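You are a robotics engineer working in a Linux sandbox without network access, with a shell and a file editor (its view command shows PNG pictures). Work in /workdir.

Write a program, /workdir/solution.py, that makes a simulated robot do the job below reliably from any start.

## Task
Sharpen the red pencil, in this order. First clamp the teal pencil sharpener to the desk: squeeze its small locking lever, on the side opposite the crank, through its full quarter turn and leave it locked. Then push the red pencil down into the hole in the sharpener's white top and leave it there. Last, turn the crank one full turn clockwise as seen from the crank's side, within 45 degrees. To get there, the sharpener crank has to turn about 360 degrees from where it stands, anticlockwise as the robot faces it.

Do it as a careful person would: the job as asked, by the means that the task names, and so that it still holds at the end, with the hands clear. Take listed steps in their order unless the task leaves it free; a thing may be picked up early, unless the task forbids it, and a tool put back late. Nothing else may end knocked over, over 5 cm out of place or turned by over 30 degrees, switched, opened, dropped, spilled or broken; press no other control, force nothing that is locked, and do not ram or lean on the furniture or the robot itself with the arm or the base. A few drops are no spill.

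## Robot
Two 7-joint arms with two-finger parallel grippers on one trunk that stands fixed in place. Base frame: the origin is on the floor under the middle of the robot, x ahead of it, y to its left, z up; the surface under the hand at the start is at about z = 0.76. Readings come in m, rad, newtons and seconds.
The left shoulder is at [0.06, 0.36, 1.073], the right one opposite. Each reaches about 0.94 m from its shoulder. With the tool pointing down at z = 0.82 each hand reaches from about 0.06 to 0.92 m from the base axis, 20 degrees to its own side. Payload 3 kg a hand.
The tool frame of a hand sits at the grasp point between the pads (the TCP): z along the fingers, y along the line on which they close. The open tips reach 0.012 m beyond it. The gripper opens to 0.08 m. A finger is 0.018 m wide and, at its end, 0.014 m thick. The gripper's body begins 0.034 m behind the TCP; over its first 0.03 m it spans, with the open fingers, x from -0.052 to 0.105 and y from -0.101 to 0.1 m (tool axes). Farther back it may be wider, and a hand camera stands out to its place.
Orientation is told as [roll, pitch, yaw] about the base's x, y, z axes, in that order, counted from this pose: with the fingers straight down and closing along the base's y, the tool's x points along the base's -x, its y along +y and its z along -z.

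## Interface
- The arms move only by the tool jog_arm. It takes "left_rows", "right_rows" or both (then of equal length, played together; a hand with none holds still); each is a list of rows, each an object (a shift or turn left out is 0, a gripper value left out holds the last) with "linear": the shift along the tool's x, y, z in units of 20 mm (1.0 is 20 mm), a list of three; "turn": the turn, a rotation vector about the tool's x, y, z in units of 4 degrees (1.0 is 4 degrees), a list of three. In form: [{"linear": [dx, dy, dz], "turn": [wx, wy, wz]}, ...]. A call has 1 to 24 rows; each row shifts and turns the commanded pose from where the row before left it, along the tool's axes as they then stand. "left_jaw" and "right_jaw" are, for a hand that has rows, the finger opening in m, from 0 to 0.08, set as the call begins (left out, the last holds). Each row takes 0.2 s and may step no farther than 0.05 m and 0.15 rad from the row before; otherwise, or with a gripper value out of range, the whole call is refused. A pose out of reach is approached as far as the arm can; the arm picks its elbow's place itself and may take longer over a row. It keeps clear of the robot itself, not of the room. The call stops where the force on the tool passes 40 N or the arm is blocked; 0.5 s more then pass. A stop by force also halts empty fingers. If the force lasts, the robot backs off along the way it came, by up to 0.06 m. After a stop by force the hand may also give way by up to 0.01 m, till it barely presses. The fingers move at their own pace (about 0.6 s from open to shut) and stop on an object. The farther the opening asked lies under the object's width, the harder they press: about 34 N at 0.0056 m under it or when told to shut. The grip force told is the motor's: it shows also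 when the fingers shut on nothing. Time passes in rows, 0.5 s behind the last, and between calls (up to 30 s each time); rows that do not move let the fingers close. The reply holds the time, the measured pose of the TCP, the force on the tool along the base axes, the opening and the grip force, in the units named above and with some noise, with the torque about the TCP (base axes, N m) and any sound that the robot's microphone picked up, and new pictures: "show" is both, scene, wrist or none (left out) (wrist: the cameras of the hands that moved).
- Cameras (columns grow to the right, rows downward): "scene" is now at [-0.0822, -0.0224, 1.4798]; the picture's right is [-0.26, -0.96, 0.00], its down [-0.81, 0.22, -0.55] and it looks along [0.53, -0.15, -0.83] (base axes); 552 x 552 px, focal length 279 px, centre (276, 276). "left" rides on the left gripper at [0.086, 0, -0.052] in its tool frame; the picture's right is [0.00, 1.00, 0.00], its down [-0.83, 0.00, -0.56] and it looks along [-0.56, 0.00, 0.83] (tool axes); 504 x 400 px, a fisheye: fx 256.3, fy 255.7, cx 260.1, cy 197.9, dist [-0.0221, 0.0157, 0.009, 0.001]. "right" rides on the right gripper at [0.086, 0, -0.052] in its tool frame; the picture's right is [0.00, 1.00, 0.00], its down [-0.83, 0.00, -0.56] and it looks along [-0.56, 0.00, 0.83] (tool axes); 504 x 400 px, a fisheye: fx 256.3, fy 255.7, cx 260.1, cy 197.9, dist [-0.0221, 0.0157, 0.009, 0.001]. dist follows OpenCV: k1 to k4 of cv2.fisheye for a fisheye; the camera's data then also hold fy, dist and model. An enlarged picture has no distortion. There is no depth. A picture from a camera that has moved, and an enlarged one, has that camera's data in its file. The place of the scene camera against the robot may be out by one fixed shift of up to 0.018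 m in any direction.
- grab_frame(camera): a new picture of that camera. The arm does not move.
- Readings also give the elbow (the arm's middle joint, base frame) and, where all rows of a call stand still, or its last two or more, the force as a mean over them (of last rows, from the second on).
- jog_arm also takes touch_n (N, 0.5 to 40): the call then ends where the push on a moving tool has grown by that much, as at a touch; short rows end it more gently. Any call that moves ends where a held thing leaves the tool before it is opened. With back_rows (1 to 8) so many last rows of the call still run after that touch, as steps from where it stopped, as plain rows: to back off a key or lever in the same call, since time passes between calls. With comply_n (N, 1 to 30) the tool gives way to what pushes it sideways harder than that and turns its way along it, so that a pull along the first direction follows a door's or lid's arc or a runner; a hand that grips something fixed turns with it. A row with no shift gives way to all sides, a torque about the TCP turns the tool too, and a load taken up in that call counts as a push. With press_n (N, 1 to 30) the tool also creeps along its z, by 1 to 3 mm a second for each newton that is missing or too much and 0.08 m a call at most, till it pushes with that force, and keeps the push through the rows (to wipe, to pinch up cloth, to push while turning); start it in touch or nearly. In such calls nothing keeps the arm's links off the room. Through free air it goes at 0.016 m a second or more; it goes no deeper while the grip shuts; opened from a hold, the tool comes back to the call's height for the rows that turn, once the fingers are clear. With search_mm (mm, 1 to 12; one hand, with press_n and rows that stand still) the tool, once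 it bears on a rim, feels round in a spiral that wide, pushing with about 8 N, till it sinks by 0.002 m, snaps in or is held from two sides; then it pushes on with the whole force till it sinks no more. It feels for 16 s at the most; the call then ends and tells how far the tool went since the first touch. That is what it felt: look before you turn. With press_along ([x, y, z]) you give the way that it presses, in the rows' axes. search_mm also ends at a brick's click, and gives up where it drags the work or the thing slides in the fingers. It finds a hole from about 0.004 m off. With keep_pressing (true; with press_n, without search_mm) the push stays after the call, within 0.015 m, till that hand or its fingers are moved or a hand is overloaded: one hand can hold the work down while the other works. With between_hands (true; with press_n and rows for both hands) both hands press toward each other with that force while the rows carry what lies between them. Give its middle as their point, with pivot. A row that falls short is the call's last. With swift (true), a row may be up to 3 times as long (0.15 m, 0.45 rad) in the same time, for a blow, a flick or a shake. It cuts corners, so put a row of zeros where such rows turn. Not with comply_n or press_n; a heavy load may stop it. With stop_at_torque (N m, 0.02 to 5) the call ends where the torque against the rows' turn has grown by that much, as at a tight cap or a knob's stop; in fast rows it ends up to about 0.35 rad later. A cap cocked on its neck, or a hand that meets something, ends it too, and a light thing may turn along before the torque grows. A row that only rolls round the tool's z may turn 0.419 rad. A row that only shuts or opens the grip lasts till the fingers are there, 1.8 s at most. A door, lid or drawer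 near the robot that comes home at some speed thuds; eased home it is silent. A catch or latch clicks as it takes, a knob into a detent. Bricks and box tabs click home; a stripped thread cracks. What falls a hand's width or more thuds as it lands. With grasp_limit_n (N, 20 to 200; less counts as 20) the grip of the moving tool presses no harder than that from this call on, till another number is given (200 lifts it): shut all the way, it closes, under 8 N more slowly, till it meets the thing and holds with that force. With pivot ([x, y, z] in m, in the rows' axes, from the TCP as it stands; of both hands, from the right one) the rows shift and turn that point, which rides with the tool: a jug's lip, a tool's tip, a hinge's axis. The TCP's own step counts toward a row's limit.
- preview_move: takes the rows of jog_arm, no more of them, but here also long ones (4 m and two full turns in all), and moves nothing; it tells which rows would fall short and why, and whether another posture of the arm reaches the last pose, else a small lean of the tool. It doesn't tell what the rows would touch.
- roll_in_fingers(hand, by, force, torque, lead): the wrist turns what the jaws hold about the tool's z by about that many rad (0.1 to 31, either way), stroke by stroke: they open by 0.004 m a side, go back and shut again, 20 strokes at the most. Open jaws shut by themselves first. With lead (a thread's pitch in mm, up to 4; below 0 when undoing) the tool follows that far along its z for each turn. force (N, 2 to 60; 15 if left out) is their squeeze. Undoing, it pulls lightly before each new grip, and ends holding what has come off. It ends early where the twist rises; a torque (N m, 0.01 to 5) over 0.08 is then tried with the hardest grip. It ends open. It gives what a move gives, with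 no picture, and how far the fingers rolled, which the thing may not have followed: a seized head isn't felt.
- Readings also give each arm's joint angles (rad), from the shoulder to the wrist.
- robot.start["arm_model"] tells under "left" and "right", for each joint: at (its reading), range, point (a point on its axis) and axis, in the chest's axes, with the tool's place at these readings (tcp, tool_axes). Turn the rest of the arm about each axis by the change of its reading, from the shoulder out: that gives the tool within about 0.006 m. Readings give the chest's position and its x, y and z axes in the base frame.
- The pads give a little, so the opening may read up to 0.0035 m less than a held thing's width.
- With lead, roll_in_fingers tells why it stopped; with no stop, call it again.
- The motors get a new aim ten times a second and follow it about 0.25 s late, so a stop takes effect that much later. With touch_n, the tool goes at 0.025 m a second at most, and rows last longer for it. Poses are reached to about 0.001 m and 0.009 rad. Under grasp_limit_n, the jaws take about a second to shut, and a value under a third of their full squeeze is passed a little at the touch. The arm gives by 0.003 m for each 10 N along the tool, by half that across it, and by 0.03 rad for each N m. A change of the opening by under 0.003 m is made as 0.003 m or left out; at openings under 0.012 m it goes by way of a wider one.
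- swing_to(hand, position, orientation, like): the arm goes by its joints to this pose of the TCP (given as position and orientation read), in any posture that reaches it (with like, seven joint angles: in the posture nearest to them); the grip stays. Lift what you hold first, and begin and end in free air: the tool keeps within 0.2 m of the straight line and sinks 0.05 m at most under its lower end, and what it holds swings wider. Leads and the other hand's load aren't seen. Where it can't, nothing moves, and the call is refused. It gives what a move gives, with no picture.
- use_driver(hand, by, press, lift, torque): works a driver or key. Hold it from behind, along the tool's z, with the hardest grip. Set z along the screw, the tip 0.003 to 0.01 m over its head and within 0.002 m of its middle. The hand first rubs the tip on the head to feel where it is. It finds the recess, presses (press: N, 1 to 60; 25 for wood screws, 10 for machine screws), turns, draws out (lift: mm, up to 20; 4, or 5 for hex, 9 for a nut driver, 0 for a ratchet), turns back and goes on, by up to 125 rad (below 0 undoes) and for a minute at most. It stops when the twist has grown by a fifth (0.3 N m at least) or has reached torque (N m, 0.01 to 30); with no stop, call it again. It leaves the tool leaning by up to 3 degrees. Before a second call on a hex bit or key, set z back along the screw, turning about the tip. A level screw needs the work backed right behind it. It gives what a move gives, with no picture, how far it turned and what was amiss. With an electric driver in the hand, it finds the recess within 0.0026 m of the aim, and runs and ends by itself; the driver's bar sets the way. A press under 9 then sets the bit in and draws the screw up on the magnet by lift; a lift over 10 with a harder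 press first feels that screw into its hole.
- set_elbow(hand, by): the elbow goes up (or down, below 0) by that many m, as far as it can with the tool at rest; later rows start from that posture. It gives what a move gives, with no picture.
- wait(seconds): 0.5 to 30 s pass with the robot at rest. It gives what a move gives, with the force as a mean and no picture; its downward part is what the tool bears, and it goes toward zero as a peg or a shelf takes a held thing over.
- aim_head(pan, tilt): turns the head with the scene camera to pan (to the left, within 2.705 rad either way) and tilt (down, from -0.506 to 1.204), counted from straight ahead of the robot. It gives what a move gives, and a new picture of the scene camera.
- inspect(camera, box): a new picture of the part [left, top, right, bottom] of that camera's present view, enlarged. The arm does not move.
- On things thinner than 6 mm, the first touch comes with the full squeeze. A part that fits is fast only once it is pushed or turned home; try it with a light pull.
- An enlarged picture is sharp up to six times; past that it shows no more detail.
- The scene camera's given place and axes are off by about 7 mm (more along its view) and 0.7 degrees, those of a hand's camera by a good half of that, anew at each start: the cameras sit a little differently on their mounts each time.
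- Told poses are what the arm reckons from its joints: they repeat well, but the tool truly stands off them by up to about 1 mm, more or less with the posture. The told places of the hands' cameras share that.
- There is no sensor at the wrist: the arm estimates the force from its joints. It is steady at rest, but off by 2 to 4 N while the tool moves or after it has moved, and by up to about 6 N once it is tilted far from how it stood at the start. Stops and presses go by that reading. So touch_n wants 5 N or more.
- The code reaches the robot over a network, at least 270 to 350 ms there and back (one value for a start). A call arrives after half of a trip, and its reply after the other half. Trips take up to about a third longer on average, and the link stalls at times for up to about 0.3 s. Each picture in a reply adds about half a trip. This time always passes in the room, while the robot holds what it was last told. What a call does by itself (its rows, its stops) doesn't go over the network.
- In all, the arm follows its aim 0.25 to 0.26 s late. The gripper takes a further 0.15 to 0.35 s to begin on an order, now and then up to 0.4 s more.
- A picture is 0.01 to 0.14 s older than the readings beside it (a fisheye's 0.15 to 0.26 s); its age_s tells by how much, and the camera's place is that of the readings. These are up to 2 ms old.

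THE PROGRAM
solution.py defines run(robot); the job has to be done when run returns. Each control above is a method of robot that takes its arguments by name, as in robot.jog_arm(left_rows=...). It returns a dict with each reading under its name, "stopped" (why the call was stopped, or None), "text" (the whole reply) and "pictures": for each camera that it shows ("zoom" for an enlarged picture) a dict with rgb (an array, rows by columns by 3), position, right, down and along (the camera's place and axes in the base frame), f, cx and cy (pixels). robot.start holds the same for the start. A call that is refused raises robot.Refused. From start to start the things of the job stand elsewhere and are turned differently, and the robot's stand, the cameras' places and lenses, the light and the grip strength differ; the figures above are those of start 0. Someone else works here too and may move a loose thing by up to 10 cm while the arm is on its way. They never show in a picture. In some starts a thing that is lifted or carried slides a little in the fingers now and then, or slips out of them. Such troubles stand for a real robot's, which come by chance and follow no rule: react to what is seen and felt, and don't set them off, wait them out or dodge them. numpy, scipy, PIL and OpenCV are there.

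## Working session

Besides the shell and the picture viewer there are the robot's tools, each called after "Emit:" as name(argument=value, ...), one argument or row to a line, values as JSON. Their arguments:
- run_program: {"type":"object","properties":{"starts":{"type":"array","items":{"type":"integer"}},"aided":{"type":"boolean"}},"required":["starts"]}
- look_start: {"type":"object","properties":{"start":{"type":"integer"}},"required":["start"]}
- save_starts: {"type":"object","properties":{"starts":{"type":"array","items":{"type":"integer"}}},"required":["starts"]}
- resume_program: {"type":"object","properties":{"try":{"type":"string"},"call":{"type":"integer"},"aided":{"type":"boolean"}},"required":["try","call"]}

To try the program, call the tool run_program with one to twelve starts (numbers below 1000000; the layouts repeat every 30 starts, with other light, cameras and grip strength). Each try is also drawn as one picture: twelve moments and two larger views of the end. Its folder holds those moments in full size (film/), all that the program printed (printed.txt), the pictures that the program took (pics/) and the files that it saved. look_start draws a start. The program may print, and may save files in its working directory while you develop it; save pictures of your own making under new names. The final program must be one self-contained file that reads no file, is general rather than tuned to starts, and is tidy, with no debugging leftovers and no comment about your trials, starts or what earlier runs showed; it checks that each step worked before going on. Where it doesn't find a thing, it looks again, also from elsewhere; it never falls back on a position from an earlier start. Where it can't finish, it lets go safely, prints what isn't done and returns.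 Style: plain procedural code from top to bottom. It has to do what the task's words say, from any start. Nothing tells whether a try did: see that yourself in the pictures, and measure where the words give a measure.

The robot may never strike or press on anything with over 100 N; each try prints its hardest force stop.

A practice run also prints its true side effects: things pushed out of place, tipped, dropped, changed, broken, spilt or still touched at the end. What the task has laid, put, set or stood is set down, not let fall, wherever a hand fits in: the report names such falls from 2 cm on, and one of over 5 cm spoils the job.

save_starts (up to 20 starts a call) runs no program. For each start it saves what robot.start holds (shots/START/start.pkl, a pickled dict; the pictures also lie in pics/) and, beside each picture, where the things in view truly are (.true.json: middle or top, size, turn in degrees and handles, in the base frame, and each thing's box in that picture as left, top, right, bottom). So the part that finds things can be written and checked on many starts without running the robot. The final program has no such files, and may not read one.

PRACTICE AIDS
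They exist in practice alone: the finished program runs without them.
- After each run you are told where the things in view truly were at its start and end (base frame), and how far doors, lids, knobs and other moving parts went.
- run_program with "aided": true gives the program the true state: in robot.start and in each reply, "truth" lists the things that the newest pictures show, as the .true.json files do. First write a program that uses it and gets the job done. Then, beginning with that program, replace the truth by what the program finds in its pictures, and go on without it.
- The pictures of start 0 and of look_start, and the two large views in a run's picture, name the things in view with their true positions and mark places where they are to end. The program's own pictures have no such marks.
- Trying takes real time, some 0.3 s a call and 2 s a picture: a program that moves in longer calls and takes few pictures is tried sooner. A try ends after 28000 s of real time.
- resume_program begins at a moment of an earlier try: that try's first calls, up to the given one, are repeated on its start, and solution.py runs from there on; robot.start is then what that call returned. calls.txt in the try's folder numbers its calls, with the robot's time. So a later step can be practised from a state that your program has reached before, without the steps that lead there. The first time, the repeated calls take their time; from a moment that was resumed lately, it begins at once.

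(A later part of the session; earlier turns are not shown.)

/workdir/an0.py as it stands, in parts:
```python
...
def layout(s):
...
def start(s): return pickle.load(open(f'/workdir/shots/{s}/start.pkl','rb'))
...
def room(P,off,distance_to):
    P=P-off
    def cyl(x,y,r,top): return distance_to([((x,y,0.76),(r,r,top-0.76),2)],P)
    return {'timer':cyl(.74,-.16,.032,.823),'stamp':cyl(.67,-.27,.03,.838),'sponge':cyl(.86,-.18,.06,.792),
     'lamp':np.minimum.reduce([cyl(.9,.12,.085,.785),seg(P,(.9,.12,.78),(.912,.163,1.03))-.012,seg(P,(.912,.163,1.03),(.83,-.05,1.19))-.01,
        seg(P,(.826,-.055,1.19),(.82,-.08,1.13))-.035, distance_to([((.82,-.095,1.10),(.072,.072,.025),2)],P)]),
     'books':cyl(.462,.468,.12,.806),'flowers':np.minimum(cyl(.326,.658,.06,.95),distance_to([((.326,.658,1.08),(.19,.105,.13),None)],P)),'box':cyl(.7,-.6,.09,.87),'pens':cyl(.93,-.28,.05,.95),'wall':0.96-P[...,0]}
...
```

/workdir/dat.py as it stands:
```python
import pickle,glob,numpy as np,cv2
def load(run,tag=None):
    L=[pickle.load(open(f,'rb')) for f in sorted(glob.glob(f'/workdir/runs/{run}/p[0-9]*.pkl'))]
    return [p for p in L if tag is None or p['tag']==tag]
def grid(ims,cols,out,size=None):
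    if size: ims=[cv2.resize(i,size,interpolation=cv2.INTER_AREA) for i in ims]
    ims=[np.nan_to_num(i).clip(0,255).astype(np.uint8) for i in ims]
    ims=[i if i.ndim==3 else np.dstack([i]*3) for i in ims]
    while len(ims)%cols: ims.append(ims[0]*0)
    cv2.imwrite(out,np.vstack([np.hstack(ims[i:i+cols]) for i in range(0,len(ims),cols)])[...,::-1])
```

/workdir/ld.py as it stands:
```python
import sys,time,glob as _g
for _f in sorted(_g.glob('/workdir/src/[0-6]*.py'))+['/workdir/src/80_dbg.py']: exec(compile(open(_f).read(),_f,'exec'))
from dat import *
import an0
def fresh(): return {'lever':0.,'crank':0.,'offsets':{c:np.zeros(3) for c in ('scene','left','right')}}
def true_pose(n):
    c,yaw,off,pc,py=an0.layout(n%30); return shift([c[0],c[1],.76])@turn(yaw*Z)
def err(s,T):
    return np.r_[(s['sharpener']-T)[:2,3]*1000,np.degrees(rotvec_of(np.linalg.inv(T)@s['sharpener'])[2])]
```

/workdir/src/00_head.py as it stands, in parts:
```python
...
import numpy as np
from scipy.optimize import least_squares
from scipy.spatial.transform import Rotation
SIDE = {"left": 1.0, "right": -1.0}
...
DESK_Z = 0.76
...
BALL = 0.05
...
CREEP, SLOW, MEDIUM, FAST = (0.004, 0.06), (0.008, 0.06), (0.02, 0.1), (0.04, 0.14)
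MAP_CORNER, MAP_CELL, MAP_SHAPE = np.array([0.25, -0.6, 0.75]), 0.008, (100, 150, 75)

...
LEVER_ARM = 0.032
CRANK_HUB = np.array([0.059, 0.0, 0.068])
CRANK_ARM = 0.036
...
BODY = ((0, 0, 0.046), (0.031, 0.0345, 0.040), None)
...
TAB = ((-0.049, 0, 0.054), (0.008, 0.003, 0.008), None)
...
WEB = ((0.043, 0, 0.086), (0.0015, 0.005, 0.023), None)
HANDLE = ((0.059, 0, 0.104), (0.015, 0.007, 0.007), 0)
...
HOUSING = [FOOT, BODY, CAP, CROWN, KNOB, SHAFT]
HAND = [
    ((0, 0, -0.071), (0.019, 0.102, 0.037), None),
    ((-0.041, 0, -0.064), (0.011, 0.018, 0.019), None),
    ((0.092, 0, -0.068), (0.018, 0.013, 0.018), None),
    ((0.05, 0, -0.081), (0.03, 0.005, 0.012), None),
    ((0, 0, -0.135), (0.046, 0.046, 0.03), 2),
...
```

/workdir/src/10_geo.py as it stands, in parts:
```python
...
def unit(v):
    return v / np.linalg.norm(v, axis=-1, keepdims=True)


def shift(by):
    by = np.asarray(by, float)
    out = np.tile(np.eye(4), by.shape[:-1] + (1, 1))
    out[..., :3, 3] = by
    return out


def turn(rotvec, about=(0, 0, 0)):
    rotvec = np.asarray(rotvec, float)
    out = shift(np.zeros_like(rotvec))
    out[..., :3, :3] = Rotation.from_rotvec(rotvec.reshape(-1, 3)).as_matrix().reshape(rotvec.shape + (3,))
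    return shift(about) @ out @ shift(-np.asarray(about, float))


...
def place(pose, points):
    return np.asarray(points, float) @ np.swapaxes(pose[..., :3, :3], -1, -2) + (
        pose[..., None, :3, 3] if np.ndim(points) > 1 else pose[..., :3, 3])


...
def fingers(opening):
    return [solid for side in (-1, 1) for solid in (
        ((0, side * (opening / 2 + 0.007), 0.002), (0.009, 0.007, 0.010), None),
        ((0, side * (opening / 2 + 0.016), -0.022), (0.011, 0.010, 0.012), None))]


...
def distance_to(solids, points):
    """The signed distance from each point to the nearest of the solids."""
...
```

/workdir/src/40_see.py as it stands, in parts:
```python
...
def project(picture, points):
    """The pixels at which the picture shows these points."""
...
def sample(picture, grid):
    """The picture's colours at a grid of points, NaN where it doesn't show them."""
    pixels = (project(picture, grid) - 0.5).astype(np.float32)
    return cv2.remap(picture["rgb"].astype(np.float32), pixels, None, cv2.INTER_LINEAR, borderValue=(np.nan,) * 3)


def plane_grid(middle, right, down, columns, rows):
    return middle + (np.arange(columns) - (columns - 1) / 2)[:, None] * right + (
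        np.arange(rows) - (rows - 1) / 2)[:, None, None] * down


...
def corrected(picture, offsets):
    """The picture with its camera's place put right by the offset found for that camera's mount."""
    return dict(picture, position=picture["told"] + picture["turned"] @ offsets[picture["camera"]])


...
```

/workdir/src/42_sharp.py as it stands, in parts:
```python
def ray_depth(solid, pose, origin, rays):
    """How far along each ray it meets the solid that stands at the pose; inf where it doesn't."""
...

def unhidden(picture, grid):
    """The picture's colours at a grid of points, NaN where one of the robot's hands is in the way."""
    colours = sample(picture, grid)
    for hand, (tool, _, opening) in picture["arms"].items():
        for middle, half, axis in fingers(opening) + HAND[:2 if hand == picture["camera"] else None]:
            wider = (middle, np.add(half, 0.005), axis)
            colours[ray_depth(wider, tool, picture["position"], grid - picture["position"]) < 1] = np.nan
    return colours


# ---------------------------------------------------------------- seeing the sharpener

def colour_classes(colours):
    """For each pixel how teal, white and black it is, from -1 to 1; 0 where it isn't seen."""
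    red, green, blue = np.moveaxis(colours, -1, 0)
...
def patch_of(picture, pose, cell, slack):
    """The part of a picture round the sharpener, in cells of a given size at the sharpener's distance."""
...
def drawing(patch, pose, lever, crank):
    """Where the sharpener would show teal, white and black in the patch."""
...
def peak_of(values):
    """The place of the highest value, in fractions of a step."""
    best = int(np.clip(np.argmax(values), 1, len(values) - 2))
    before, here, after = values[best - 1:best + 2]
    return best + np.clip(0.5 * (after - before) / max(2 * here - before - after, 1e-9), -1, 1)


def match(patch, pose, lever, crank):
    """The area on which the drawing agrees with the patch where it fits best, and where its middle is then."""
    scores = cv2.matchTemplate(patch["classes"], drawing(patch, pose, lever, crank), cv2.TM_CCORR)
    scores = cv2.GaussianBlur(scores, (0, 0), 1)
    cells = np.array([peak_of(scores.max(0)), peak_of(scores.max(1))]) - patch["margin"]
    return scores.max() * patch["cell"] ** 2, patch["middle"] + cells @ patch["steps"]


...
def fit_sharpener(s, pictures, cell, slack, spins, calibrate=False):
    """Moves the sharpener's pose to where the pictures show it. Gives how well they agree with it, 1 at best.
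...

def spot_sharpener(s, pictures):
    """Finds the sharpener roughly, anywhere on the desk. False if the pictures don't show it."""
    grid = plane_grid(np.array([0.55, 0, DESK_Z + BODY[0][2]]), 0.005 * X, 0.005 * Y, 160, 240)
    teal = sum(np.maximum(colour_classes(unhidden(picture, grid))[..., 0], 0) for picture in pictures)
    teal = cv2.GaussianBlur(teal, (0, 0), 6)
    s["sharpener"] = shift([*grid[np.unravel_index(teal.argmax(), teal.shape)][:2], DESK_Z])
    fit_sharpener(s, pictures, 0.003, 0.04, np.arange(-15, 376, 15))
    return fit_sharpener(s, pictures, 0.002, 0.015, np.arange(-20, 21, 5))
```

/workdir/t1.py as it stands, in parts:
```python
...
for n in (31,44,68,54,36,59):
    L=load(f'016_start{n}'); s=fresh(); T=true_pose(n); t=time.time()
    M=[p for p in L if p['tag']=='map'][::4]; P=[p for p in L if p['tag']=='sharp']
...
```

View /workdir/v/a.png

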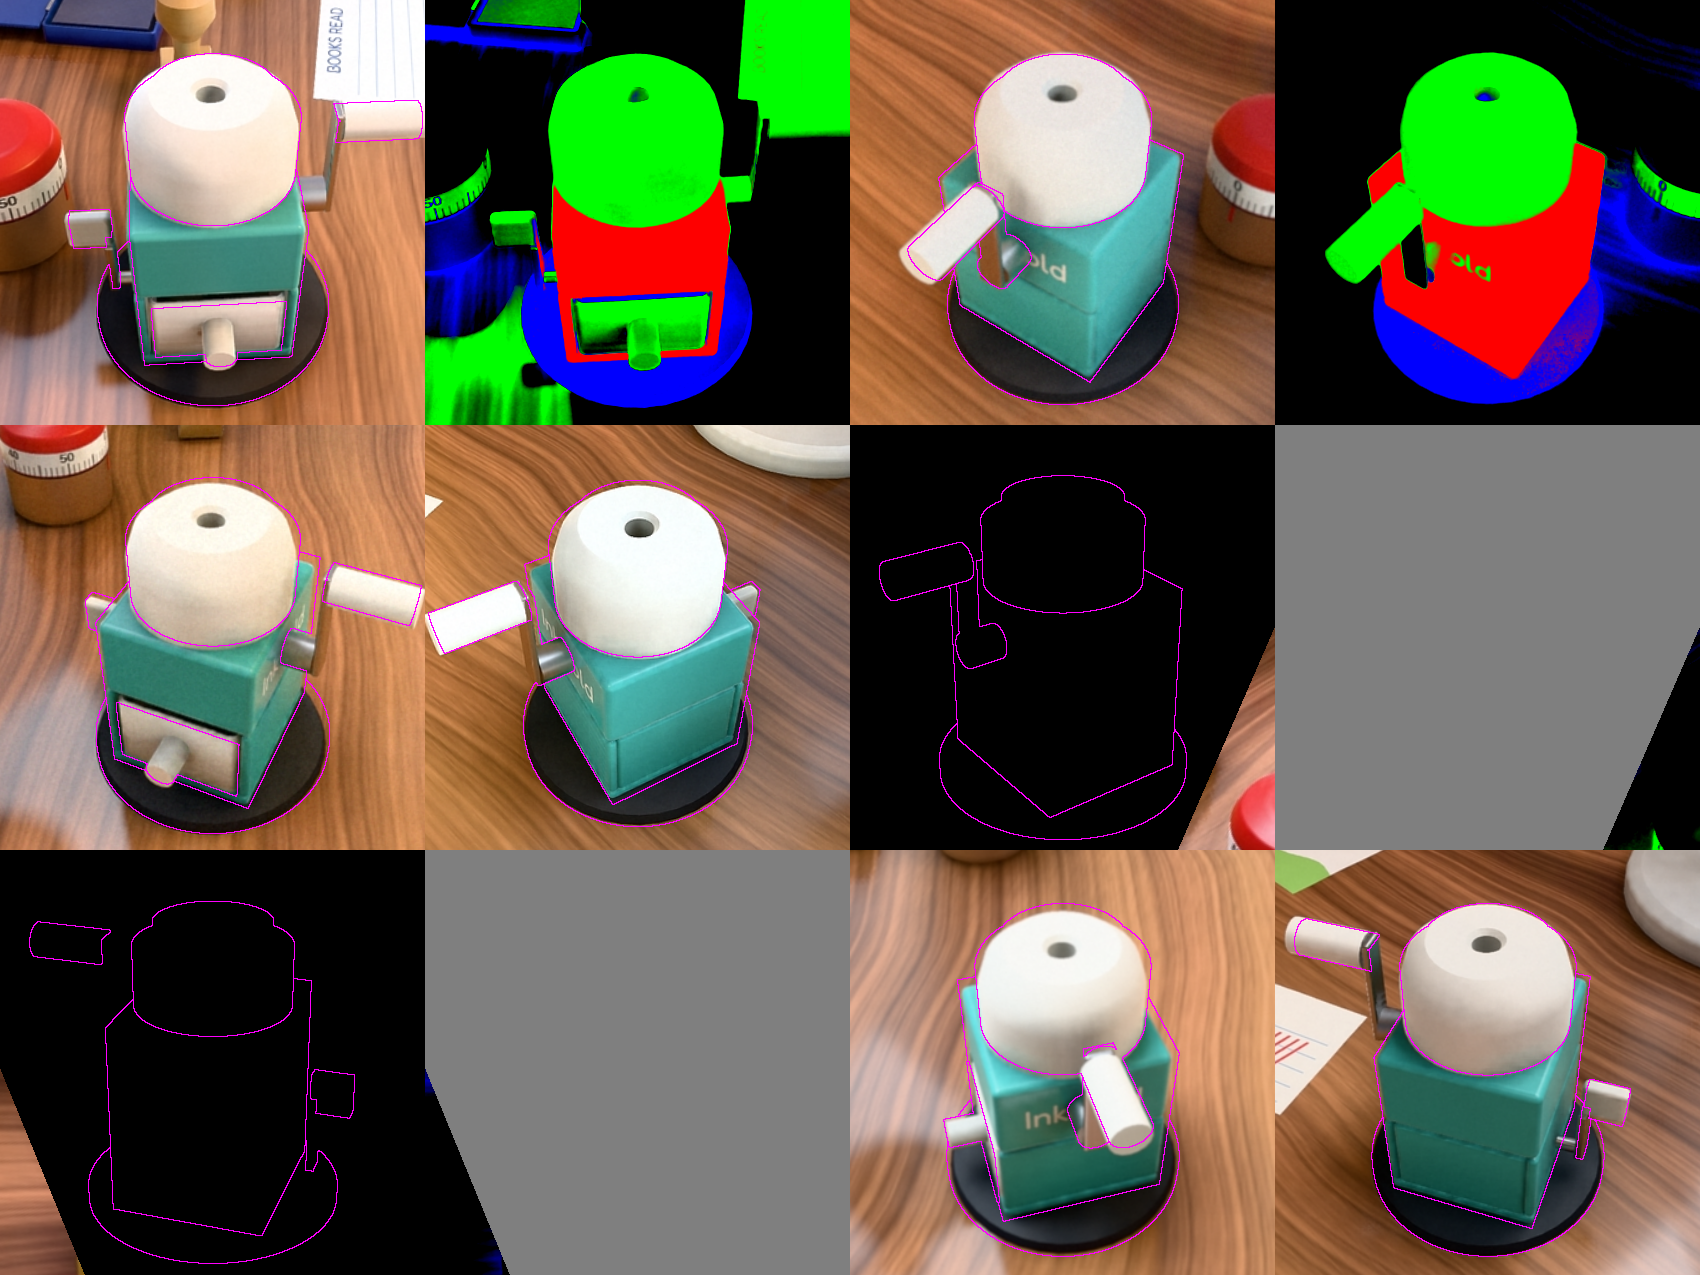

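```bash
cd /workdir; python - <<'EOF'
import json,numpy as np,an0
for n in range(30):
    T={}
    for c in ['scene','left','right']:
        for t in json.load(open(f'shots/{n}/pics/000_{c}.true.json'))['things']: T[t['name']]=t
    h=np.array(T['sharpener hole']['top']); k=T['sharpener crank']; l=T.get('suction lever'); tr=T.get('shavings tray',{})
    f=lambda p:(round(np.linalg.norm((np.array(p)-h)[:2])*1000),round((p[2]-.76)*1000))
    print(n,T.get('pencil sharpener',{}).get('size'),h[2],f(k['handles'][0]),f(k['pivot']),f(k['centre']),l and (f(l['handles'][0]),f(l['pivot'])),tr.get('size'))
EOF
```

```text
0 [0.104, 0.104, 0.12] 0.845 (64, 104) (32, 68) (52, 91) ((50, 54), (32, 22)) [0.078, 0.052, 0.035]
1 [0.104, 0.104, 0.12] 0.845 (63, 104) (32, 68) (52, 91) None [0.078, 0.052, 0.035]
2 [0.104, 0.104, 0.12] 0.845 (64, 104) (31, 68) (52, 91) ((49, 54), (31, 22)) None
3 [0.104, 0.104, 0.12] 0.845 (64, 104) (31, 68) (52, 91) ((49, 54), (31, 22)) None
4 [0.104, 0.104, 0.12] 0.845 (64, 104) (32, 68) (52, 91) ((49, 54), (31, 22)) None
5 [0.104, 0.104, 0.12] 0.845 (64, 104) (32, 68) (52, 91) ((50, 54), (32, 22)) [0.078, 0.052, 0.035]
6 [0.104, 0.104, 0.12] 0.845 (64, 104) (31, 68) (52, 91) ((49, 54), (31, 22)) None
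7 [0.104, 0.104, 0.12] 0.845 (63, 104) (31, 68) (52, 91) ((50, 54), (31, 22)) [0.078, 0.052, 0.035]
8 [0.104, 0.104, 0.12] 0.845 (64, 104) (31, 68) (52, 91) ((49, 54), (31, 22)) [0.078, 0.052, 0.035]
9 [0.104, 0.104, 0.12] 0.845 (64, 104) (32, 68) (52, 91) None [0.078, 0.052, 0.035]
10 None 0.845 (64, 104) (32, 68) (52, 91) ((49, 54), (31, 22)) None
11 [0.104, 0.104, 0.12] 0.845 (63, 104) (31, 68) (52, 91) ((50, 54), (31, 22)) [0.078, 0.052, 0.035]
12 [0.104, 0.104, 0.12] 0.845 (63, 104) (31, 68) (52, 91) ((49, 54), (31, 22)) [0.078, 0.052, 0.035]
13 [0.104, 0.104, 0.12] 0.845 (63, 104) (31, 68) (52, 91) ((49, 54), (31, 22)) [0.078, 0.052, 0.035]
14 [0.104, 0.104, 0.12] 0.845 (64, 104) (31, 68) (52, 91) ((49, 54), (31, 22)) [0.078, 0.052, 0.035]
15 [0.104, 0.104, 0.12] 0.845 (63, 104) (32, 68) (52, 91) ((49, 54), (32, 22)) [0.078, 0.052, 0.035]
16 [0.104, 0.104, 0.12] 0.845 (64, 104) (32, 68) (52, 91) ((49, 54), (32, 22)) None
17 [0.104, 0.104, 0.12] 0.845 (63, 104) (31, 68) (52, 91) None [0.078, 0.052, 0.035]
18 [0.104, 0.104, 0.12] 0.845 (63, 104) (31, 68) (52, 91) ((49, 54), (31, 22)) None
19 [0.104, 0.104, 0.12] 0.845 (64, 104) (31, 68) (52, 91) ((50, 54), (31, 22)) None
20 [0.104, 0.104, 0.12] 0.845 (63, 104) (31, 68) (52, 91) ((50, 54), (31, 22)) [0.078, 0.052, 0.035]
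21 [0.104, 0.104, 0.12] 0.845 (63, 104) (31, 68) (52, 91) ((49, 54), (31, 22)) None
22 [0.104, 0.104, 0.12] 0.845 (63, 104) (31, 68) (52, 91) ((50, 54), (31, 22)) [0.078, 0.052, 0.035]
23 [0.104, 0.104, 0.12] 0.845 (64, 104) (32, 68) (52, 91) ((49, 54), (32, 22)) [0.078, 0.052, 0.035]
24 [0.104, 0.104, 0.12] 0.845 (64, 104) (31, 68) (52, 91) ((50, 54), (31, 22)) None
25 [0.104, 0.104, 0.12] 0.845 (64, 104) (31, 68) (52, 91) ((49, 54), (31, 22)) None
26 [0.104, 0.104, 0.12] 0.845 (63, 104) (32, 68) (52, 91) ((50, 54), (32, 22)) [0.078, 0.052, 0.035]
27 [0.104, 0.104, 0.12] 0.845 (64, 104) (32, 68) (52, 91) ((49, 54), (32, 22)) [0.078, 0.052, 0.035]
28 [0.104, 0.104, 0.12] 0.845 (63, 104) (31, 68) (52, 91) ((50, 54), (31, 22)) [0.078, 0.052, 0.035]
29 [0.104, 0.104, 0.12] 0.845 (63, 104) (31, 68) (52, 91) ((49, 54), (31, 22)) [0.078, 0.052, 0.035]
```

```bash
cd /workdir; python - <<'EOF'
p='/workdir/src/42_sharp.py'; t=open(p).read()
a=t.index("def spot_sharpener")
t=t[:a]+'''def spot_sharpener(s, pictures):
    """Finds the sharpener roughly, anywhere on the desk. False if the pictures don't show it."""
    grid = plane_grid(np.array([0.55, 0, DESK_Z + BODY[0][2]]), 0.005 * X, 0.005 * Y, 160, 240)
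    teal = sum(np.maximum(colour_classes(unhidden(picture, grid))[..., 0], 0) for picture in pictures)
    teal = cv2.GaussianBlur(teal, (0, 0), 6)
    for _ in range(5):
        spot = grid[np.unravel_index(teal.argmax(), teal.shape)]
        teal[np.linalg.norm(grid - spot, axis=-1) < 0.08] = 0
        s["sharpener"] = shift([*spot[:2], DESK_Z])
        fit_sharpener(s, pictures, 0.003, 0.04, np.arange(-15, 376, 15))
        if fit_sharpener(s, pictures, 0.002, 0.015, np.arange(-20, 21, 5)) > 0.45:
            return True
    return False


'''
open(p,'w').write(t)
EOF
cat > t2.py <<'EOF'
from ld import *
import ld
V=[]
for n in (31,44,68,54,36,59):
    L=load(f'016_start{n}'); s=fresh(); T=true_pose(n); P=[p for p in L if p['tag']=='sharp']
    ok=spot_sharpener(s,[p for p in L if p['tag']=='map'][::4])
    fit_sharpener(s,P,0.0015,0.015,np.arange(-9,10,3),True); q=fit_sharpener(s,P,0.0008,0.005,np.arange(-3,4,1),True)
    ds=[]
    for h in SIDE:
        D=np.arange(-16,17,4)*.001; sc=[]
        for d in D:
            tot=0
            for p in P:
                if p['camera']!=h: continue
                c=corrected(p,s['offsets']); c=dict(c,position=c['position']+d*c['along']); pa=patch_of(c,s['sharpener'],0.001,0.004)
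                dr=drawing(pa,s['sharpener'],0,0); tot+=match(pa,s['sharpener'],0,0)[0]*(1/(1-d/.3))**2
            sc.append(tot)
        d=np.interp(peak_of(sc),range(len(D)),D); ds.append(d*1000)
        V+=[(patch_of(dict(corrected(p,s['offsets']),position=corrected(p,s['offsets'])['position']+d*p['along']),s['sharpener'],0.001,0.003),s['sharpener']) for p in P if p['camera']==h]
    print(n,ok,q,err(s,T),np.array(ds))
def total(): return sum(match(pa,T,0,0)[0] for pa,T in V)/len(V)*1e6
def scan(name,kind,ks,vals):
    base=getattr(ld,name); out=[]
    for v in vals:
        m,h=list(base[0]),list(base[1])
        for k in ks:
            if kind=='half': h[k]+=v*.001
            if kind=='hi': h[k]+=v*.0005; m[k]+=v*.0005
            if kind=='lo': h[k]-=v*.0005; m[k]+=v*.0005
        new=(tuple(m),tuple(h),base[2]); setattr(ld,name,new); P0=ld.PAINTED; ld.PAINTED=[(new if a is base else a,c) for a,c in P0]; out.append(total()); ld.PAINTED=P0
    setattr(ld,name,base); print(name,kind,ks,np.array(out)-max(out))
R=[-3,-2,-1,0,1,2,3]
for a in [('HANDLE','hi',[0]),('HANDLE','lo',[0]),('HANDLE','half',[1,2]),('CAP','half',[0,1]),('CAP','hi',[2]),('CROWN','half',[0,1]),('BODY','half',[0]),('BODY','half',[1]),('BODY','hi',[2]),('TRAY','hi',[2]),('TRAY','lo',[2]),('TAB','lo',[0]),('TAB','hi',[0]),('TAB','hi',[2]),('TAB','lo',[2]),('KNOB','lo',[1])]: scan(*a,R)
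EOF
python t2.py
```

```text
31 True 0.8408772 [-0.74 -0.07  0.59] [0.23 0.32]
44 True 0.76041484 [-0.37  0.13  0.4 ] [-6.22 -6.52]
68 True 0.7108095 [ 0.71 -0.11 -0.17] [-0.88 -4.28]
54 True 0.744138 [1.1  0.33 0.12] [-9.17 -1.44]
36 True 0.76512873 [-0.09  0.28 -0.56] [-5.57 -2.96]
59 True 0.7651033 [-0.2   0.62  0.13] [-2.86  0.12]
HANDLE hi [0] [-84.03 -66.9  -49.93 -33.75 -18.    -5.93   0.  ]
HANDLE lo [0] [-16.16  -4.47  -0.4    0.    -2.64  -6.54 -12.5 ]
HANDLE half [1, 2] [-200.37 -123.05  -50.28   -3.16    0.    -37.49  -96.22]
CAP half [0, 1] [-513.04 -291.   -104.84    0.    -31.48 -174.92 -387.93]
CAP hi [2] [-18.38 -10.74  -4.19   0.    -0.24  -6.73 -22.97]
CROWN half [0, 1] [-50.91 -32.16 -13.21  -0.54   0.   -12.38 -37.54]
BODY half [0] [-187.64  -75.44   -4.97    0.    -63.69 -176.03 -309.32]
BODY half [1] [-157.38  -56.73    0.    -36.03 -314.69 -508.03 -648.58]
BODY hi [2] [   0.     -3.01  -11.98  -27.5   -74.49 -145.52 -234.76]
TRAY hi [2] [-79.66 -64.44 -49.63 -34.77 -20.77  -9.27   0.  ]
TRAY lo [2] [-27.84 -20.61 -13.66  -7.88  -2.88  -0.65   0.  ]
TAB lo [0] [-11.04  -4.94  -0.83   0.    -2.83  -8.69 -15.24]
TAB hi [0] [ -7.41  -3.39  -0.73   0.    -2.73  -7.48 -13.98]
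TAB hi [2] [ -8.98  -3.39   0.    -0.26  -3.78  -9.8  -16.64]
TAB lo [2] [-8.6  -5.31 -2.53 -0.54  0.   -0.57 -2.13]
KNOB lo [1] [ -3.09   0.    -0.9   -5.38 -11.55 -18.74 -26.62]
```

```bash
cd /workdir; python - <<'EOF'
p='/workdir/src/00_head.py'; t=open(p).read()
import re
def rep(name,val):
    global t
    t=re.sub(rf"^{name} = .*$",f"{name} = {val}",t,flags=re.M)
rep("BODY","((0, 0, 0.045), (0.0305, 0.0335, 0.039), None)")
rep("CAP","((0, 0, 0.0975), (0.031, 0.031, 0.0135), 2)")
rep("KNOB","((0, -0.043, 0.032), (0.006, 0.009, 0.006), 1)")
rep("HANDLE","((0.0612, 0, 0.104), (0.0168, 0.0073, 0.0073), 0)")
rep("TRAY","((0, -0.0335, 0.0325), (0.026, 0.001, 0.0165), None)")
rep("CRANK_HUB","np.array([0.061, 0.0, 0.068])")
t=t.replace("from scipy.optimize","from scipy import ndimage\nfrom scipy.optimize")
open(p,'w').write(t)
EOF
cat > src/44_map.py <<'EOF'
# ---------------------------------------------------------------- mapping the other things

def stereo_points(first, second):
    """Points on the surfaces that two pictures taken side by side both show."""
    focal, reach = 230, 80
    base = second["position"] - first["position"]
    right = unit(base)
    down = unit(np.cross(first["along"], right))
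    rays = plane_grid(np.cross(right, down), right / focal, down / focal, 560 + 2 * reach, 560)
    views = [unhidden(picture, picture["position"] + rays) for picture in (first, second)]
    matcher = cv2.StereoSGBM_create(0, reach, 5, 600, 2400, 1, 31, 10, 60, 1, cv2.STEREO_SGBM_MODE_HH4)
    disparity = matcher.compute(*[np.nan_to_num(view).astype(np.uint8) for view in views]) / 16
    seen = [ndimage.minimum_filter(np.isfinite(view[..., 0]), 9) for view in views]
    rows, columns = np.nonzero(seen[0] & (disparity > 4))
    disparity = disparity[rows, columns]
    points = first["position"] + rays[rows, columns] * (focal * np.linalg.norm(base) / disparity)[:, None]
    points = points[seen[1][rows, columns - disparity.astype(int)]]
    for _, balls, _ in first["arms"].values():
        points = points[spatial.distance.cdist(points, balls).min(1) > 2.5 * BALL]
    return points


def map_room(s, pairs):
    """Notes for each cell of the map how far it is from the nearest thing that stands on the desk."""
    votes = np.zeros(MAP_SHAPE, int)
    edges = [corner + MAP_CELL * np.arange(count + 1) for corner, count in zip(MAP_CORNER, MAP_SHAPE)]
    taken = np.zeros(MAP_SHAPE, bool)
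    for pair in pairs:
        points = stereo_points(*[corrected(picture, s["offsets"]) for picture in pair])
        own = distance_to(s["solids"], place(np.linalg.inv(s["sharpener"]), points)) < 0.025
        cells = np.histogramdd(points[~own & (points[:, 2] > DESK_Z + 0.025)], edges)[0] >= 3
        votes += ndimage.maximum_filter(cells, 3)
        taken |= cells
    s["votes"] = votes * taken  #DBG
    s["room"] = (ndimage.distance_transform_edt(~taken | (votes < 3)) * MAP_CELL).astype(np.float32)


EOF
sed -i 's/from scipy import ndimage/from scipy import ndimage, spatial/' src/00_head.py
cat > t3.py <<'EOF'
from ld import *
ims=[]
G=np.stack(np.meshgrid(*[np.arange(n) for n in MAP_SHAPE],indexing='ij'),-1).astype(np.float32)*MAP_CELL+MAP_CORNER+MAP_CELL/2
for n in (31,44,68,54,36,59):
    L=load(f'016_start{n}'); s=fresh(); s['solids']=HOUSING+[WEB,HANDLE,TAB]; P=[p for p in L if p['tag']=='sharp']; M=[p for p in L if p['tag']=='map']
    spot_sharpener(s,M[::4]); t=time.time()
    map_room(s,[(M[i],M[i+k]) for i in range(0,16,4) for k in (1,2,3)])
    off=an0.layout(n%30)[2]; R=an0.room(G,off,distance_to); Tm=np.minimum.reduce(list(R.values()))
    occ=s['room']==0
    print(n,f'{time.time()-t:.1f}s','phantoms',(occ&(Tm>0.03)).sum(),{k:(np.percentile((s['room']-R[k])[(R[k]>.02)&(R[k]<.04)&(G[...,2]>.8)&(G[...,0]<.86)],[50,90,100])*1000).round().tolist() for k in ('timer','stamp','lamp')})
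    def view(ax):
        a=np.zeros(occ.max(ax).shape+(3,)); a[(Tm<0).max(ax)]=(70,70,70); a[(s['votes']==2).max(ax)]+=(0,0,150); a[occ.max(ax)]+=(0,150,0); a[(occ&(Tm>.03)).max(ax)]=(255,0,0); return a
    top=view(2)[::-1,::-1]; side=view(1).transpose(1,0,2)[::-1]
    ims.append(cv2.resize(np.vstack([top,np.pad(side,((2,0),(25,25),(0,0)))]),None,fx=3.6,fy=3.6,interpolation=0))
grid(ims,3,'v/a.png')
grid([p['rgb'][::-1,::-1] for p in M[::4]],2,'v/b.png')
EOF
python t3.py
```

```text
31 17.9s phantoms 3972 {'timer': [-14.0, -3.0, 2.0], 'stamp': [-6.0, 4.0, 13.0], 'lamp': [-5.0, 11.0, 44.0]}
44 15.0s phantoms 3367 {'timer': [-11.0, 0.0, 6.0], 'stamp': [-3.0, 9.0, 18.0], 'lamp': [-2.0, 16.0, 41.0]}
68 14.9s phantoms 4249 {'timer': [-14.0, -4.0, 2.0], 'stamp': [-4.0, 6.0, 11.0], 'lamp': [-5.0, 9.0, 19.0]}
54 13.9s phantoms 2504 {'timer': [-11.0, -3.0, 4.0], 'stamp': [-4.0, 5.0, 15.0], 'lamp': [-1.0, 13.0, 40.0]}
36 13.8s phantoms 2802 {'timer': [-7.0, -0.0, 5.0], 'stamp': [-4.0, 8.0, 13.0], 'lamp': [2.0, 13.0, 25.0]}
59 13.6s phantoms 3824 {'timer': [-17.0, -9.0, -2.0], 'stamp': [-2.0, 8.0, 12.0], 'lamp': [-6.0, 14.0, 42.0]}
```

View /workdir/v/a.png

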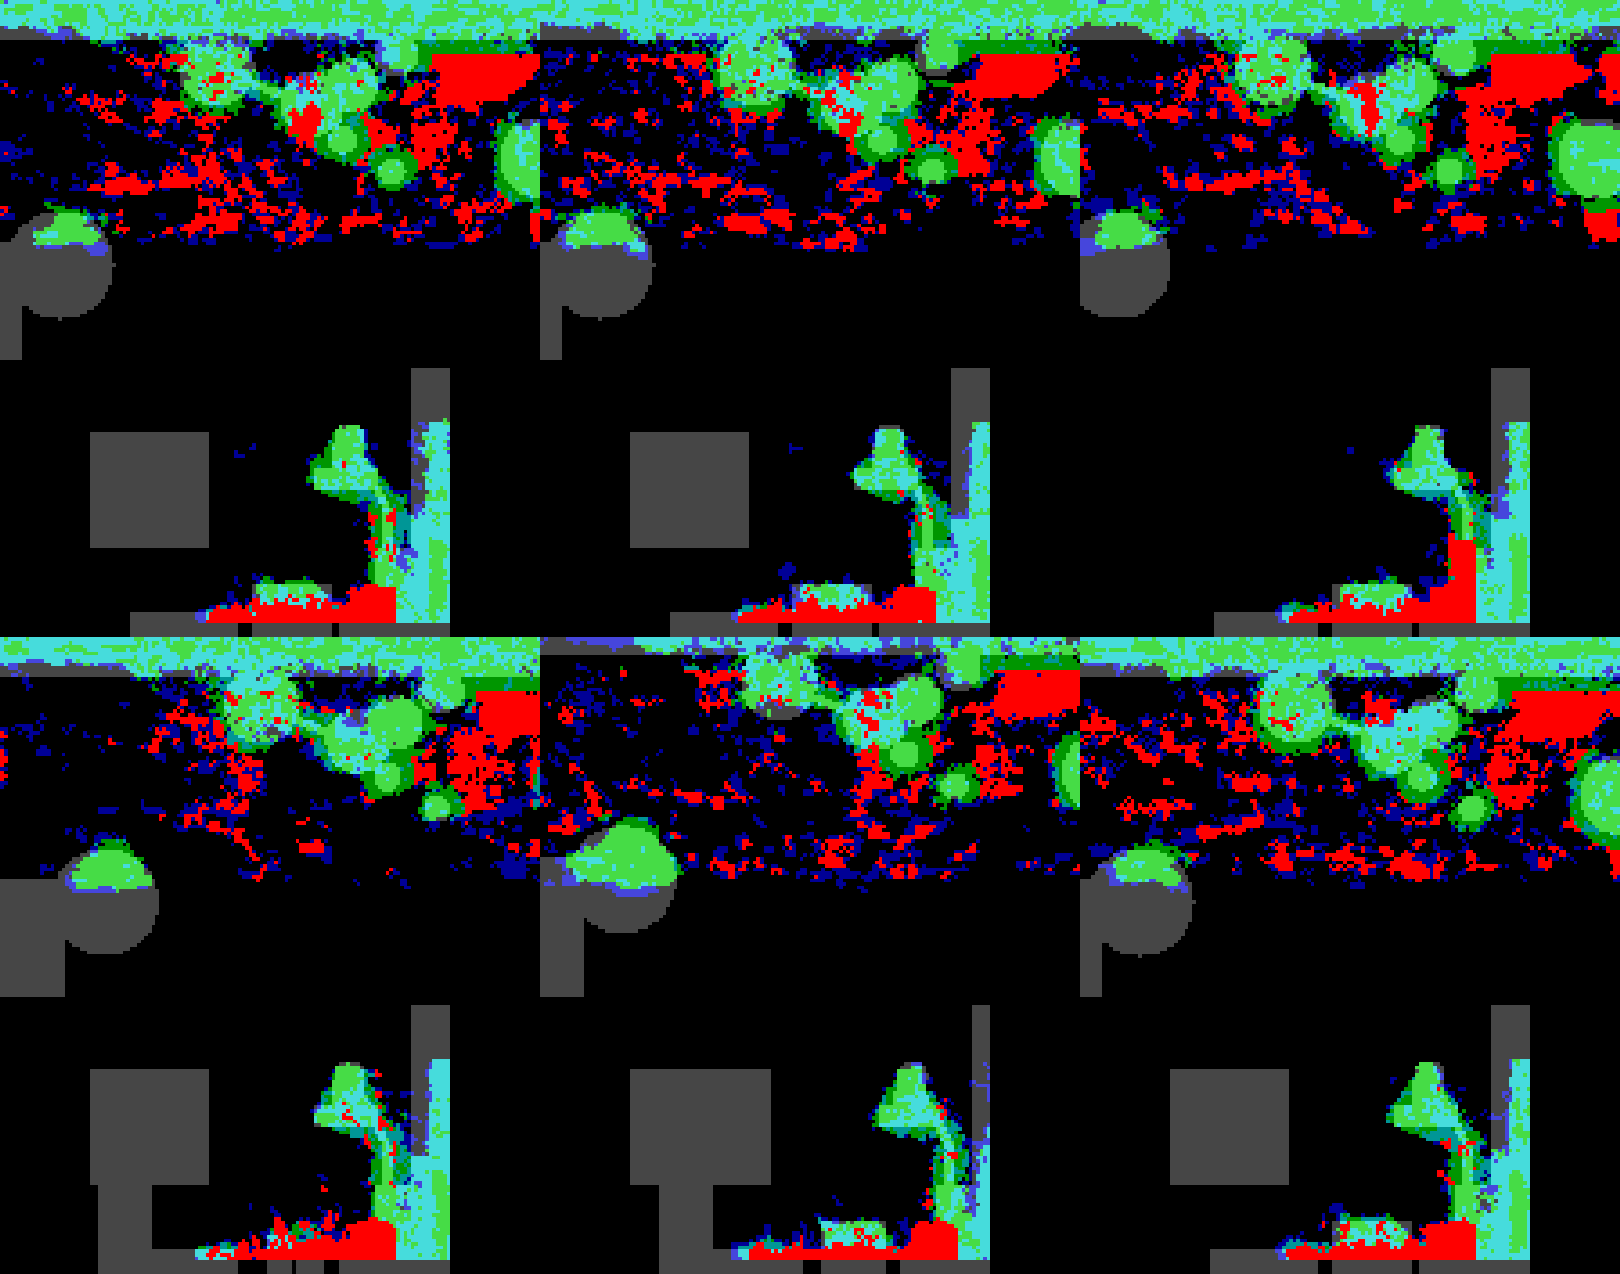

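View /workdir/v/b.png

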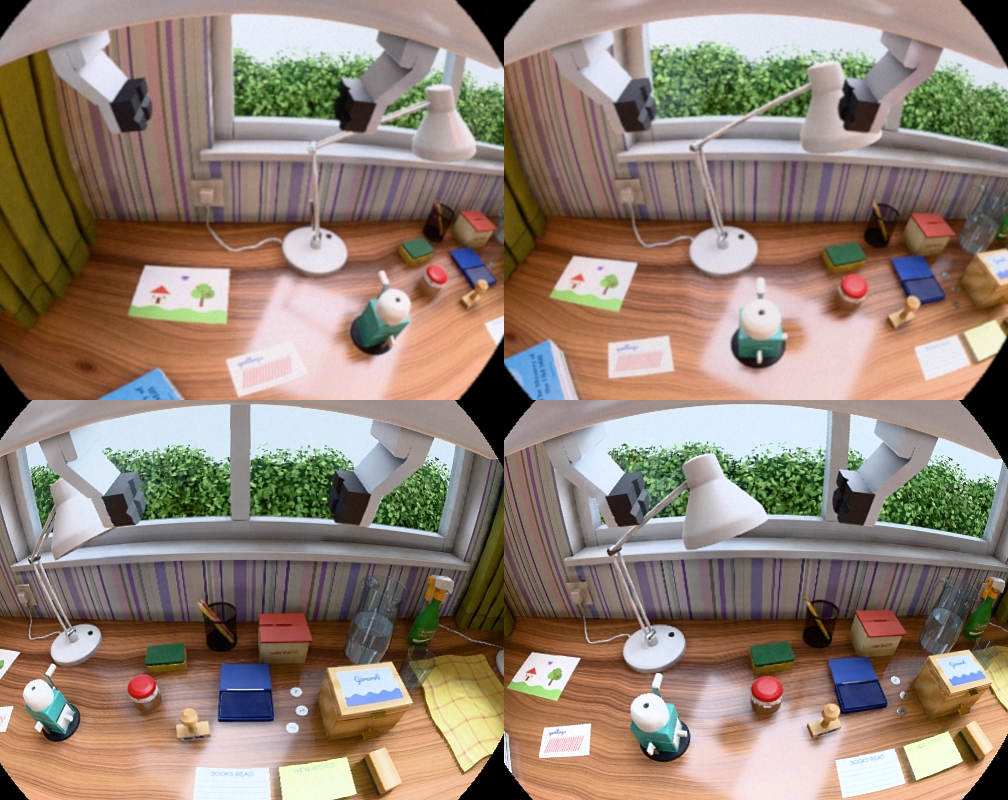

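```bash
cd /workdir; cat > src/44_map.py <<'EOF'
# ---------------------------------------------------------------- mapping the other things

def stereo(first, second):
    """A depth picture from two pictures taken side by side, and the points that it shows."""
    focal, reach, size = 220, 96, 560
    base = second["position"] - first["position"]
    right = unit(base)
    down = unit(np.cross(first["along"], right))
    rays = plane_grid(np.cross(right, down), right / focal, down / focal, size + 2 * reach, size)
    views = [unhidden(picture, picture["position"] + rays) for picture in (first, second)]
    matcher = cv2.StereoSGBM_create(0, reach, 5, 600, 2400, 1, 31, 10, 60, 1, cv2.STEREO_SGBM_MODE_SGBM_3WAY)
    disparity = matcher.compute(*[np.nan_to_num(view).astype(np.uint8) for view in views]) / 16
    seen = [ndimage.minimum_filter(np.isfinite(view[..., 0]), 9) for view in views]
    rows, columns = np.indices(disparity.shape)
    good = seen[0] & seen[1][rows, columns - disparity.clip(0).astype(int)] & (disparity > 4)
    depth = focal * np.linalg.norm(base) / np.where(good, disparity, np.nan)
    points = first["position"] + rays[good] * depth[good, None]
    for _, balls, _ in first["arms"].values():
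        points = points[spatial.distance.cdist(points, balls).min(1) > 2.5 * BALL]
    return {"position": first["position"], "right": right, "down": down, "along": np.cross(right, down), "f": focal,
            "cx": size / 2 + reach, "cy": size / 2, "depth": depth.astype(np.float32)}, points.astype(np.float32)


def map_room(s, pairs):
    """Notes for each cell of the map how far it is from the nearest other thing that stands on the desk."""
    views, clouds = zip(*[stereo(*[corrected(picture, s["offsets"]) for picture in pair]) for pair in pairs])
    edges = [corner + MAP_CELL * np.arange(count + 1) for corner, count in zip(MAP_CORNER, MAP_SHAPE)]
    cells = np.argwhere(sum(np.histogramdd(cloud, edges)[0] for cloud in clouds) >= 4)
    points = MAP_CORNER + (cells + 0.5) * MAP_CELL
    hits = passes = 0
    for view in views:
        pixels = project(view, points).T[::-1]
        beyond = ndimage.map_coordinates(view["depth"], pixels - 0.5, order=0, cval=np.nan)
        beyond = beyond - (points - view["position"]) @ view["along"]
        hits, passes = hits + (np.abs(beyond) < 0.012), passes + (beyond > 0.012)
    own = distance_to(s["solids"], place(np.linalg.inv(s["sharpener"]), points)) < 0.025
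    free = np.ones(MAP_SHAPE, bool)
    free[tuple(cells[(hits >= 2) & (hits > passes / 2) & ~own & (points[:, 2] > DESK_Z + 0.025)].T)] = False
    groups, _ = ndimage.label(~free, np.ones((3, 3, 3)))
    free |= np.bincount(groups.ravel())[groups] < 12
    s["room"] = (ndimage.distance_transform_edt(free) * MAP_CELL).astype(np.float32)


EOF
python - <<'EOF'
p='/workdir/src/42_sharp.py'; t=open(p).read()
a=t.index("def unhidden"); b=t.index("# ------")
t=t[:a]+'''def unhidden(picture, grid):
    """The picture's colours at a grid of points, NaN where one of the robot's hands is in the way."""
    step = 1 + len(grid) // 150
    rays = grid[step // 2::step, step // 2::step] - picture["position"]
    hidden = np.zeros(rays.shape[:2], bool)
    for hand, (tool, _, opening) in picture["arms"].items():
        for middle, half, axis in fingers(opening) + HAND[:2 if hand == picture["camera"] else None]:
            hidden |= ray_depth((middle, np.add(half, 0.005), axis), tool, picture["position"], rays) < 1
    colours = sample(picture, grid)
    colours[cv2.resize(hidden.astype(np.uint8), grid.shape[1::-1]) > 0] = np.nan
    return colours


'''+t[b:]
open(p,'w').write(t)
p='/workdir/src/00_head.py'; t=open(p).read()
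t=t.replace("np.array([0.25, -0.6, 0.75]), 0.008, (100, 150, 75)","np.array([0.15, -0.7, 0.75]), 0.008, (110, 175, 72)")
open(p,'w').write(t)
p='/workdir/t3.py'; t=open(p).read()
t=t.replace("[(M[i],M[i+k]) for i in range(0,16,4) for k in (1,2,3)]","[(M[i+a],M[i+b]) for i in range(0,16,4) for a,b in itertools.combinations((1,2,3),2)]").replace("a[(s['votes']==2).max(ax)]+=(0,0,150); ","").replace("((2,0),(25,25),(0,0))","((2,0),(32,33),(0,0))").replace("3.6","3")
open(p,'w').write(t)
EOF
python t3.py
```

```text
31 4.2s phantoms 1756 {'timer': [2.0, 10.0, 16.0], 'stamp': [8.0, 14.0, 18.0], 'lamp': [6.0, 27.0, 51.0]}
44 4.1s phantoms 1425 {'timer': [4.0, 8.0, 13.0], 'stamp': [7.0, 18.0, 22.0], 'lamp': [6.0, 21.0, 46.0]}
68 4.0s phantoms 2455 {'timer': [-2.0, 5.0, 11.0], 'stamp': [9.0, 14.0, 18.0], 'lamp': [4.0, 24.0, 47.0]}
54 3.8s phantoms 5358 {'timer': [1.0, 6.0, 9.0], 'stamp': [9.0, 17.0, 24.0], 'lamp': [5.0, 30.0, 58.0]}
36 3.5s phantoms 5233 {'timer': [3.0, 10.0, 13.0], 'stamp': [11.0, 16.0, 19.0], 'lamp': [8.0, 20.0, 55.0]}
59 3.7s phantoms 2248 {'timer': [-1.0, 8.0, 12.0], 'stamp': [9.0, 14.0, 18.0], 'lamp': [4.0, 21.0, 52.0]}
```

View /workdir/v/a.png

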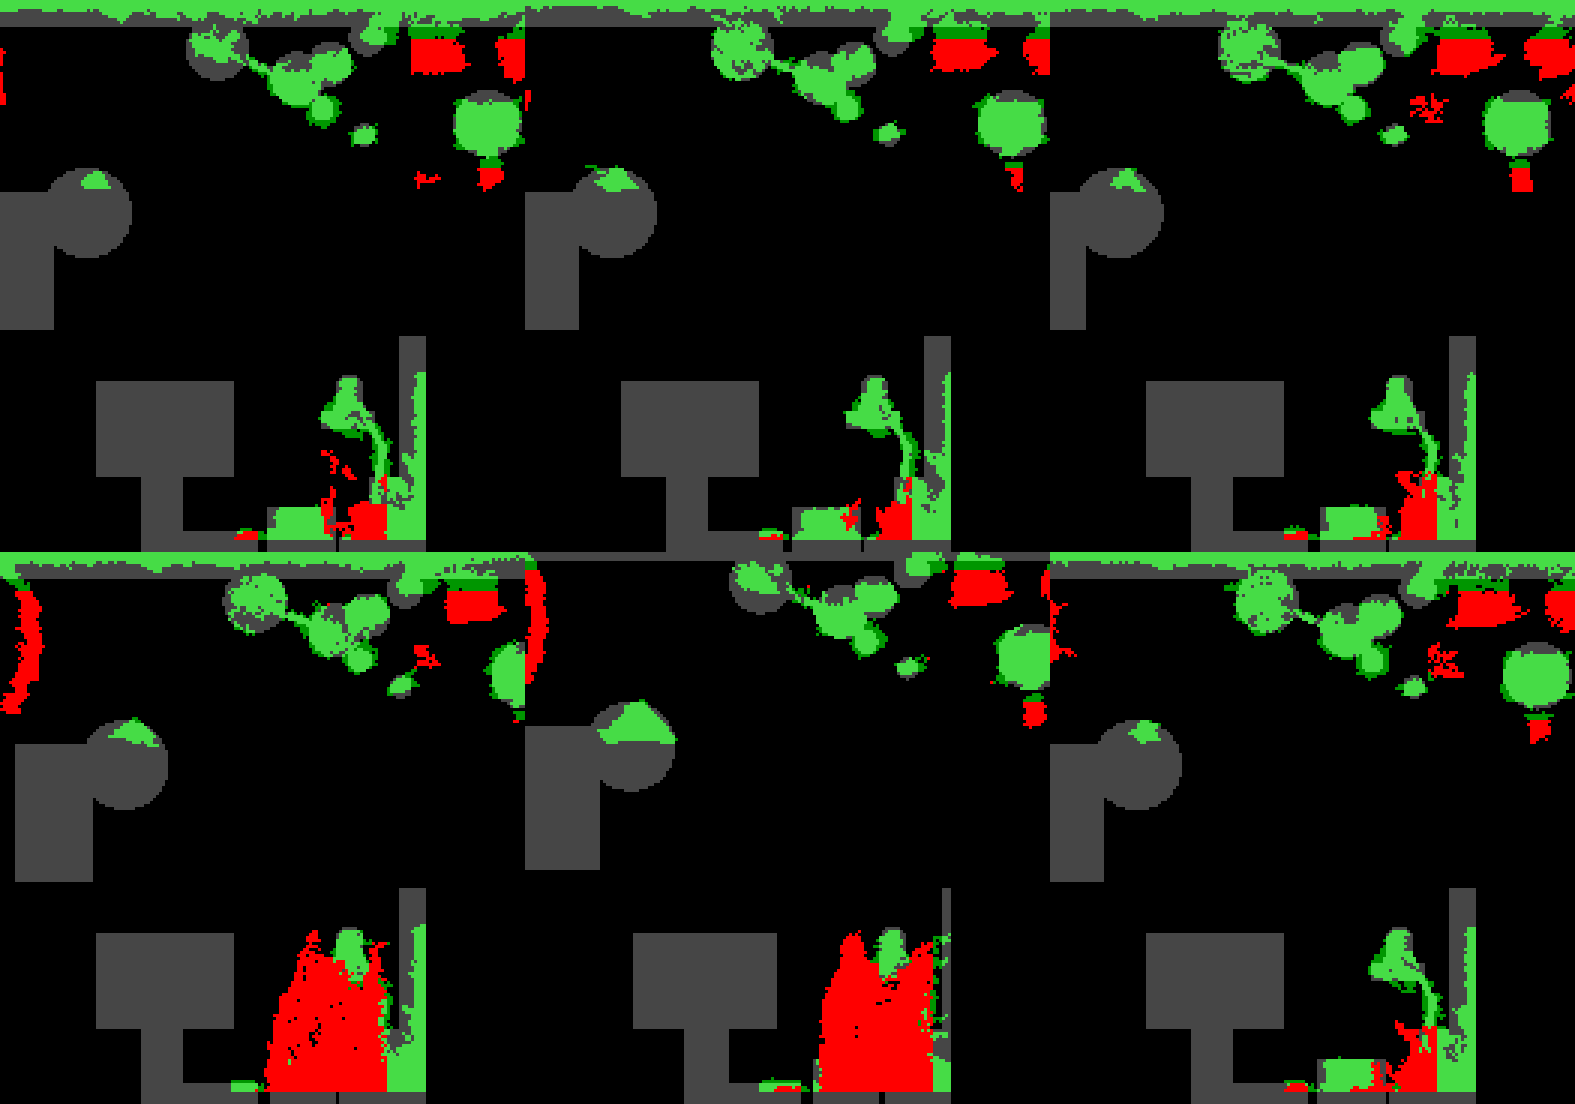

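```bash
cd /workdir; cat > t4.py <<'EOF'
from ld import *
ims=[]
for n in (31,44,68,54,36,59):
    L=load(f'016_start{n}'); c,yaw,off,pc,py=an0.layout(n%30); R=turn(py*Z)[:3,:3]
    g=plane_grid(np.array([*pc[:2],.764]),.0003*R[:,0],-.0003*R[:,1],600,130)
    for p in L:
        if p['tag'] in('pencil','scene'): ims.append(sample(p,g))
    st=an0.start(n%30); 
    h=max(SIDE,key=lambda h:np.isfinite(sample(st['pictures'][h],g)).mean()-abs(st[h+'_position'][1]-pc[1])); ims.append(sample(st['pictures'][h],g))
    while len(ims)%3: ims.append(ims[-1]*0)
grid(ims,3,'v/a.png')
EOF
python t4.py
```

```text
(no output)
```

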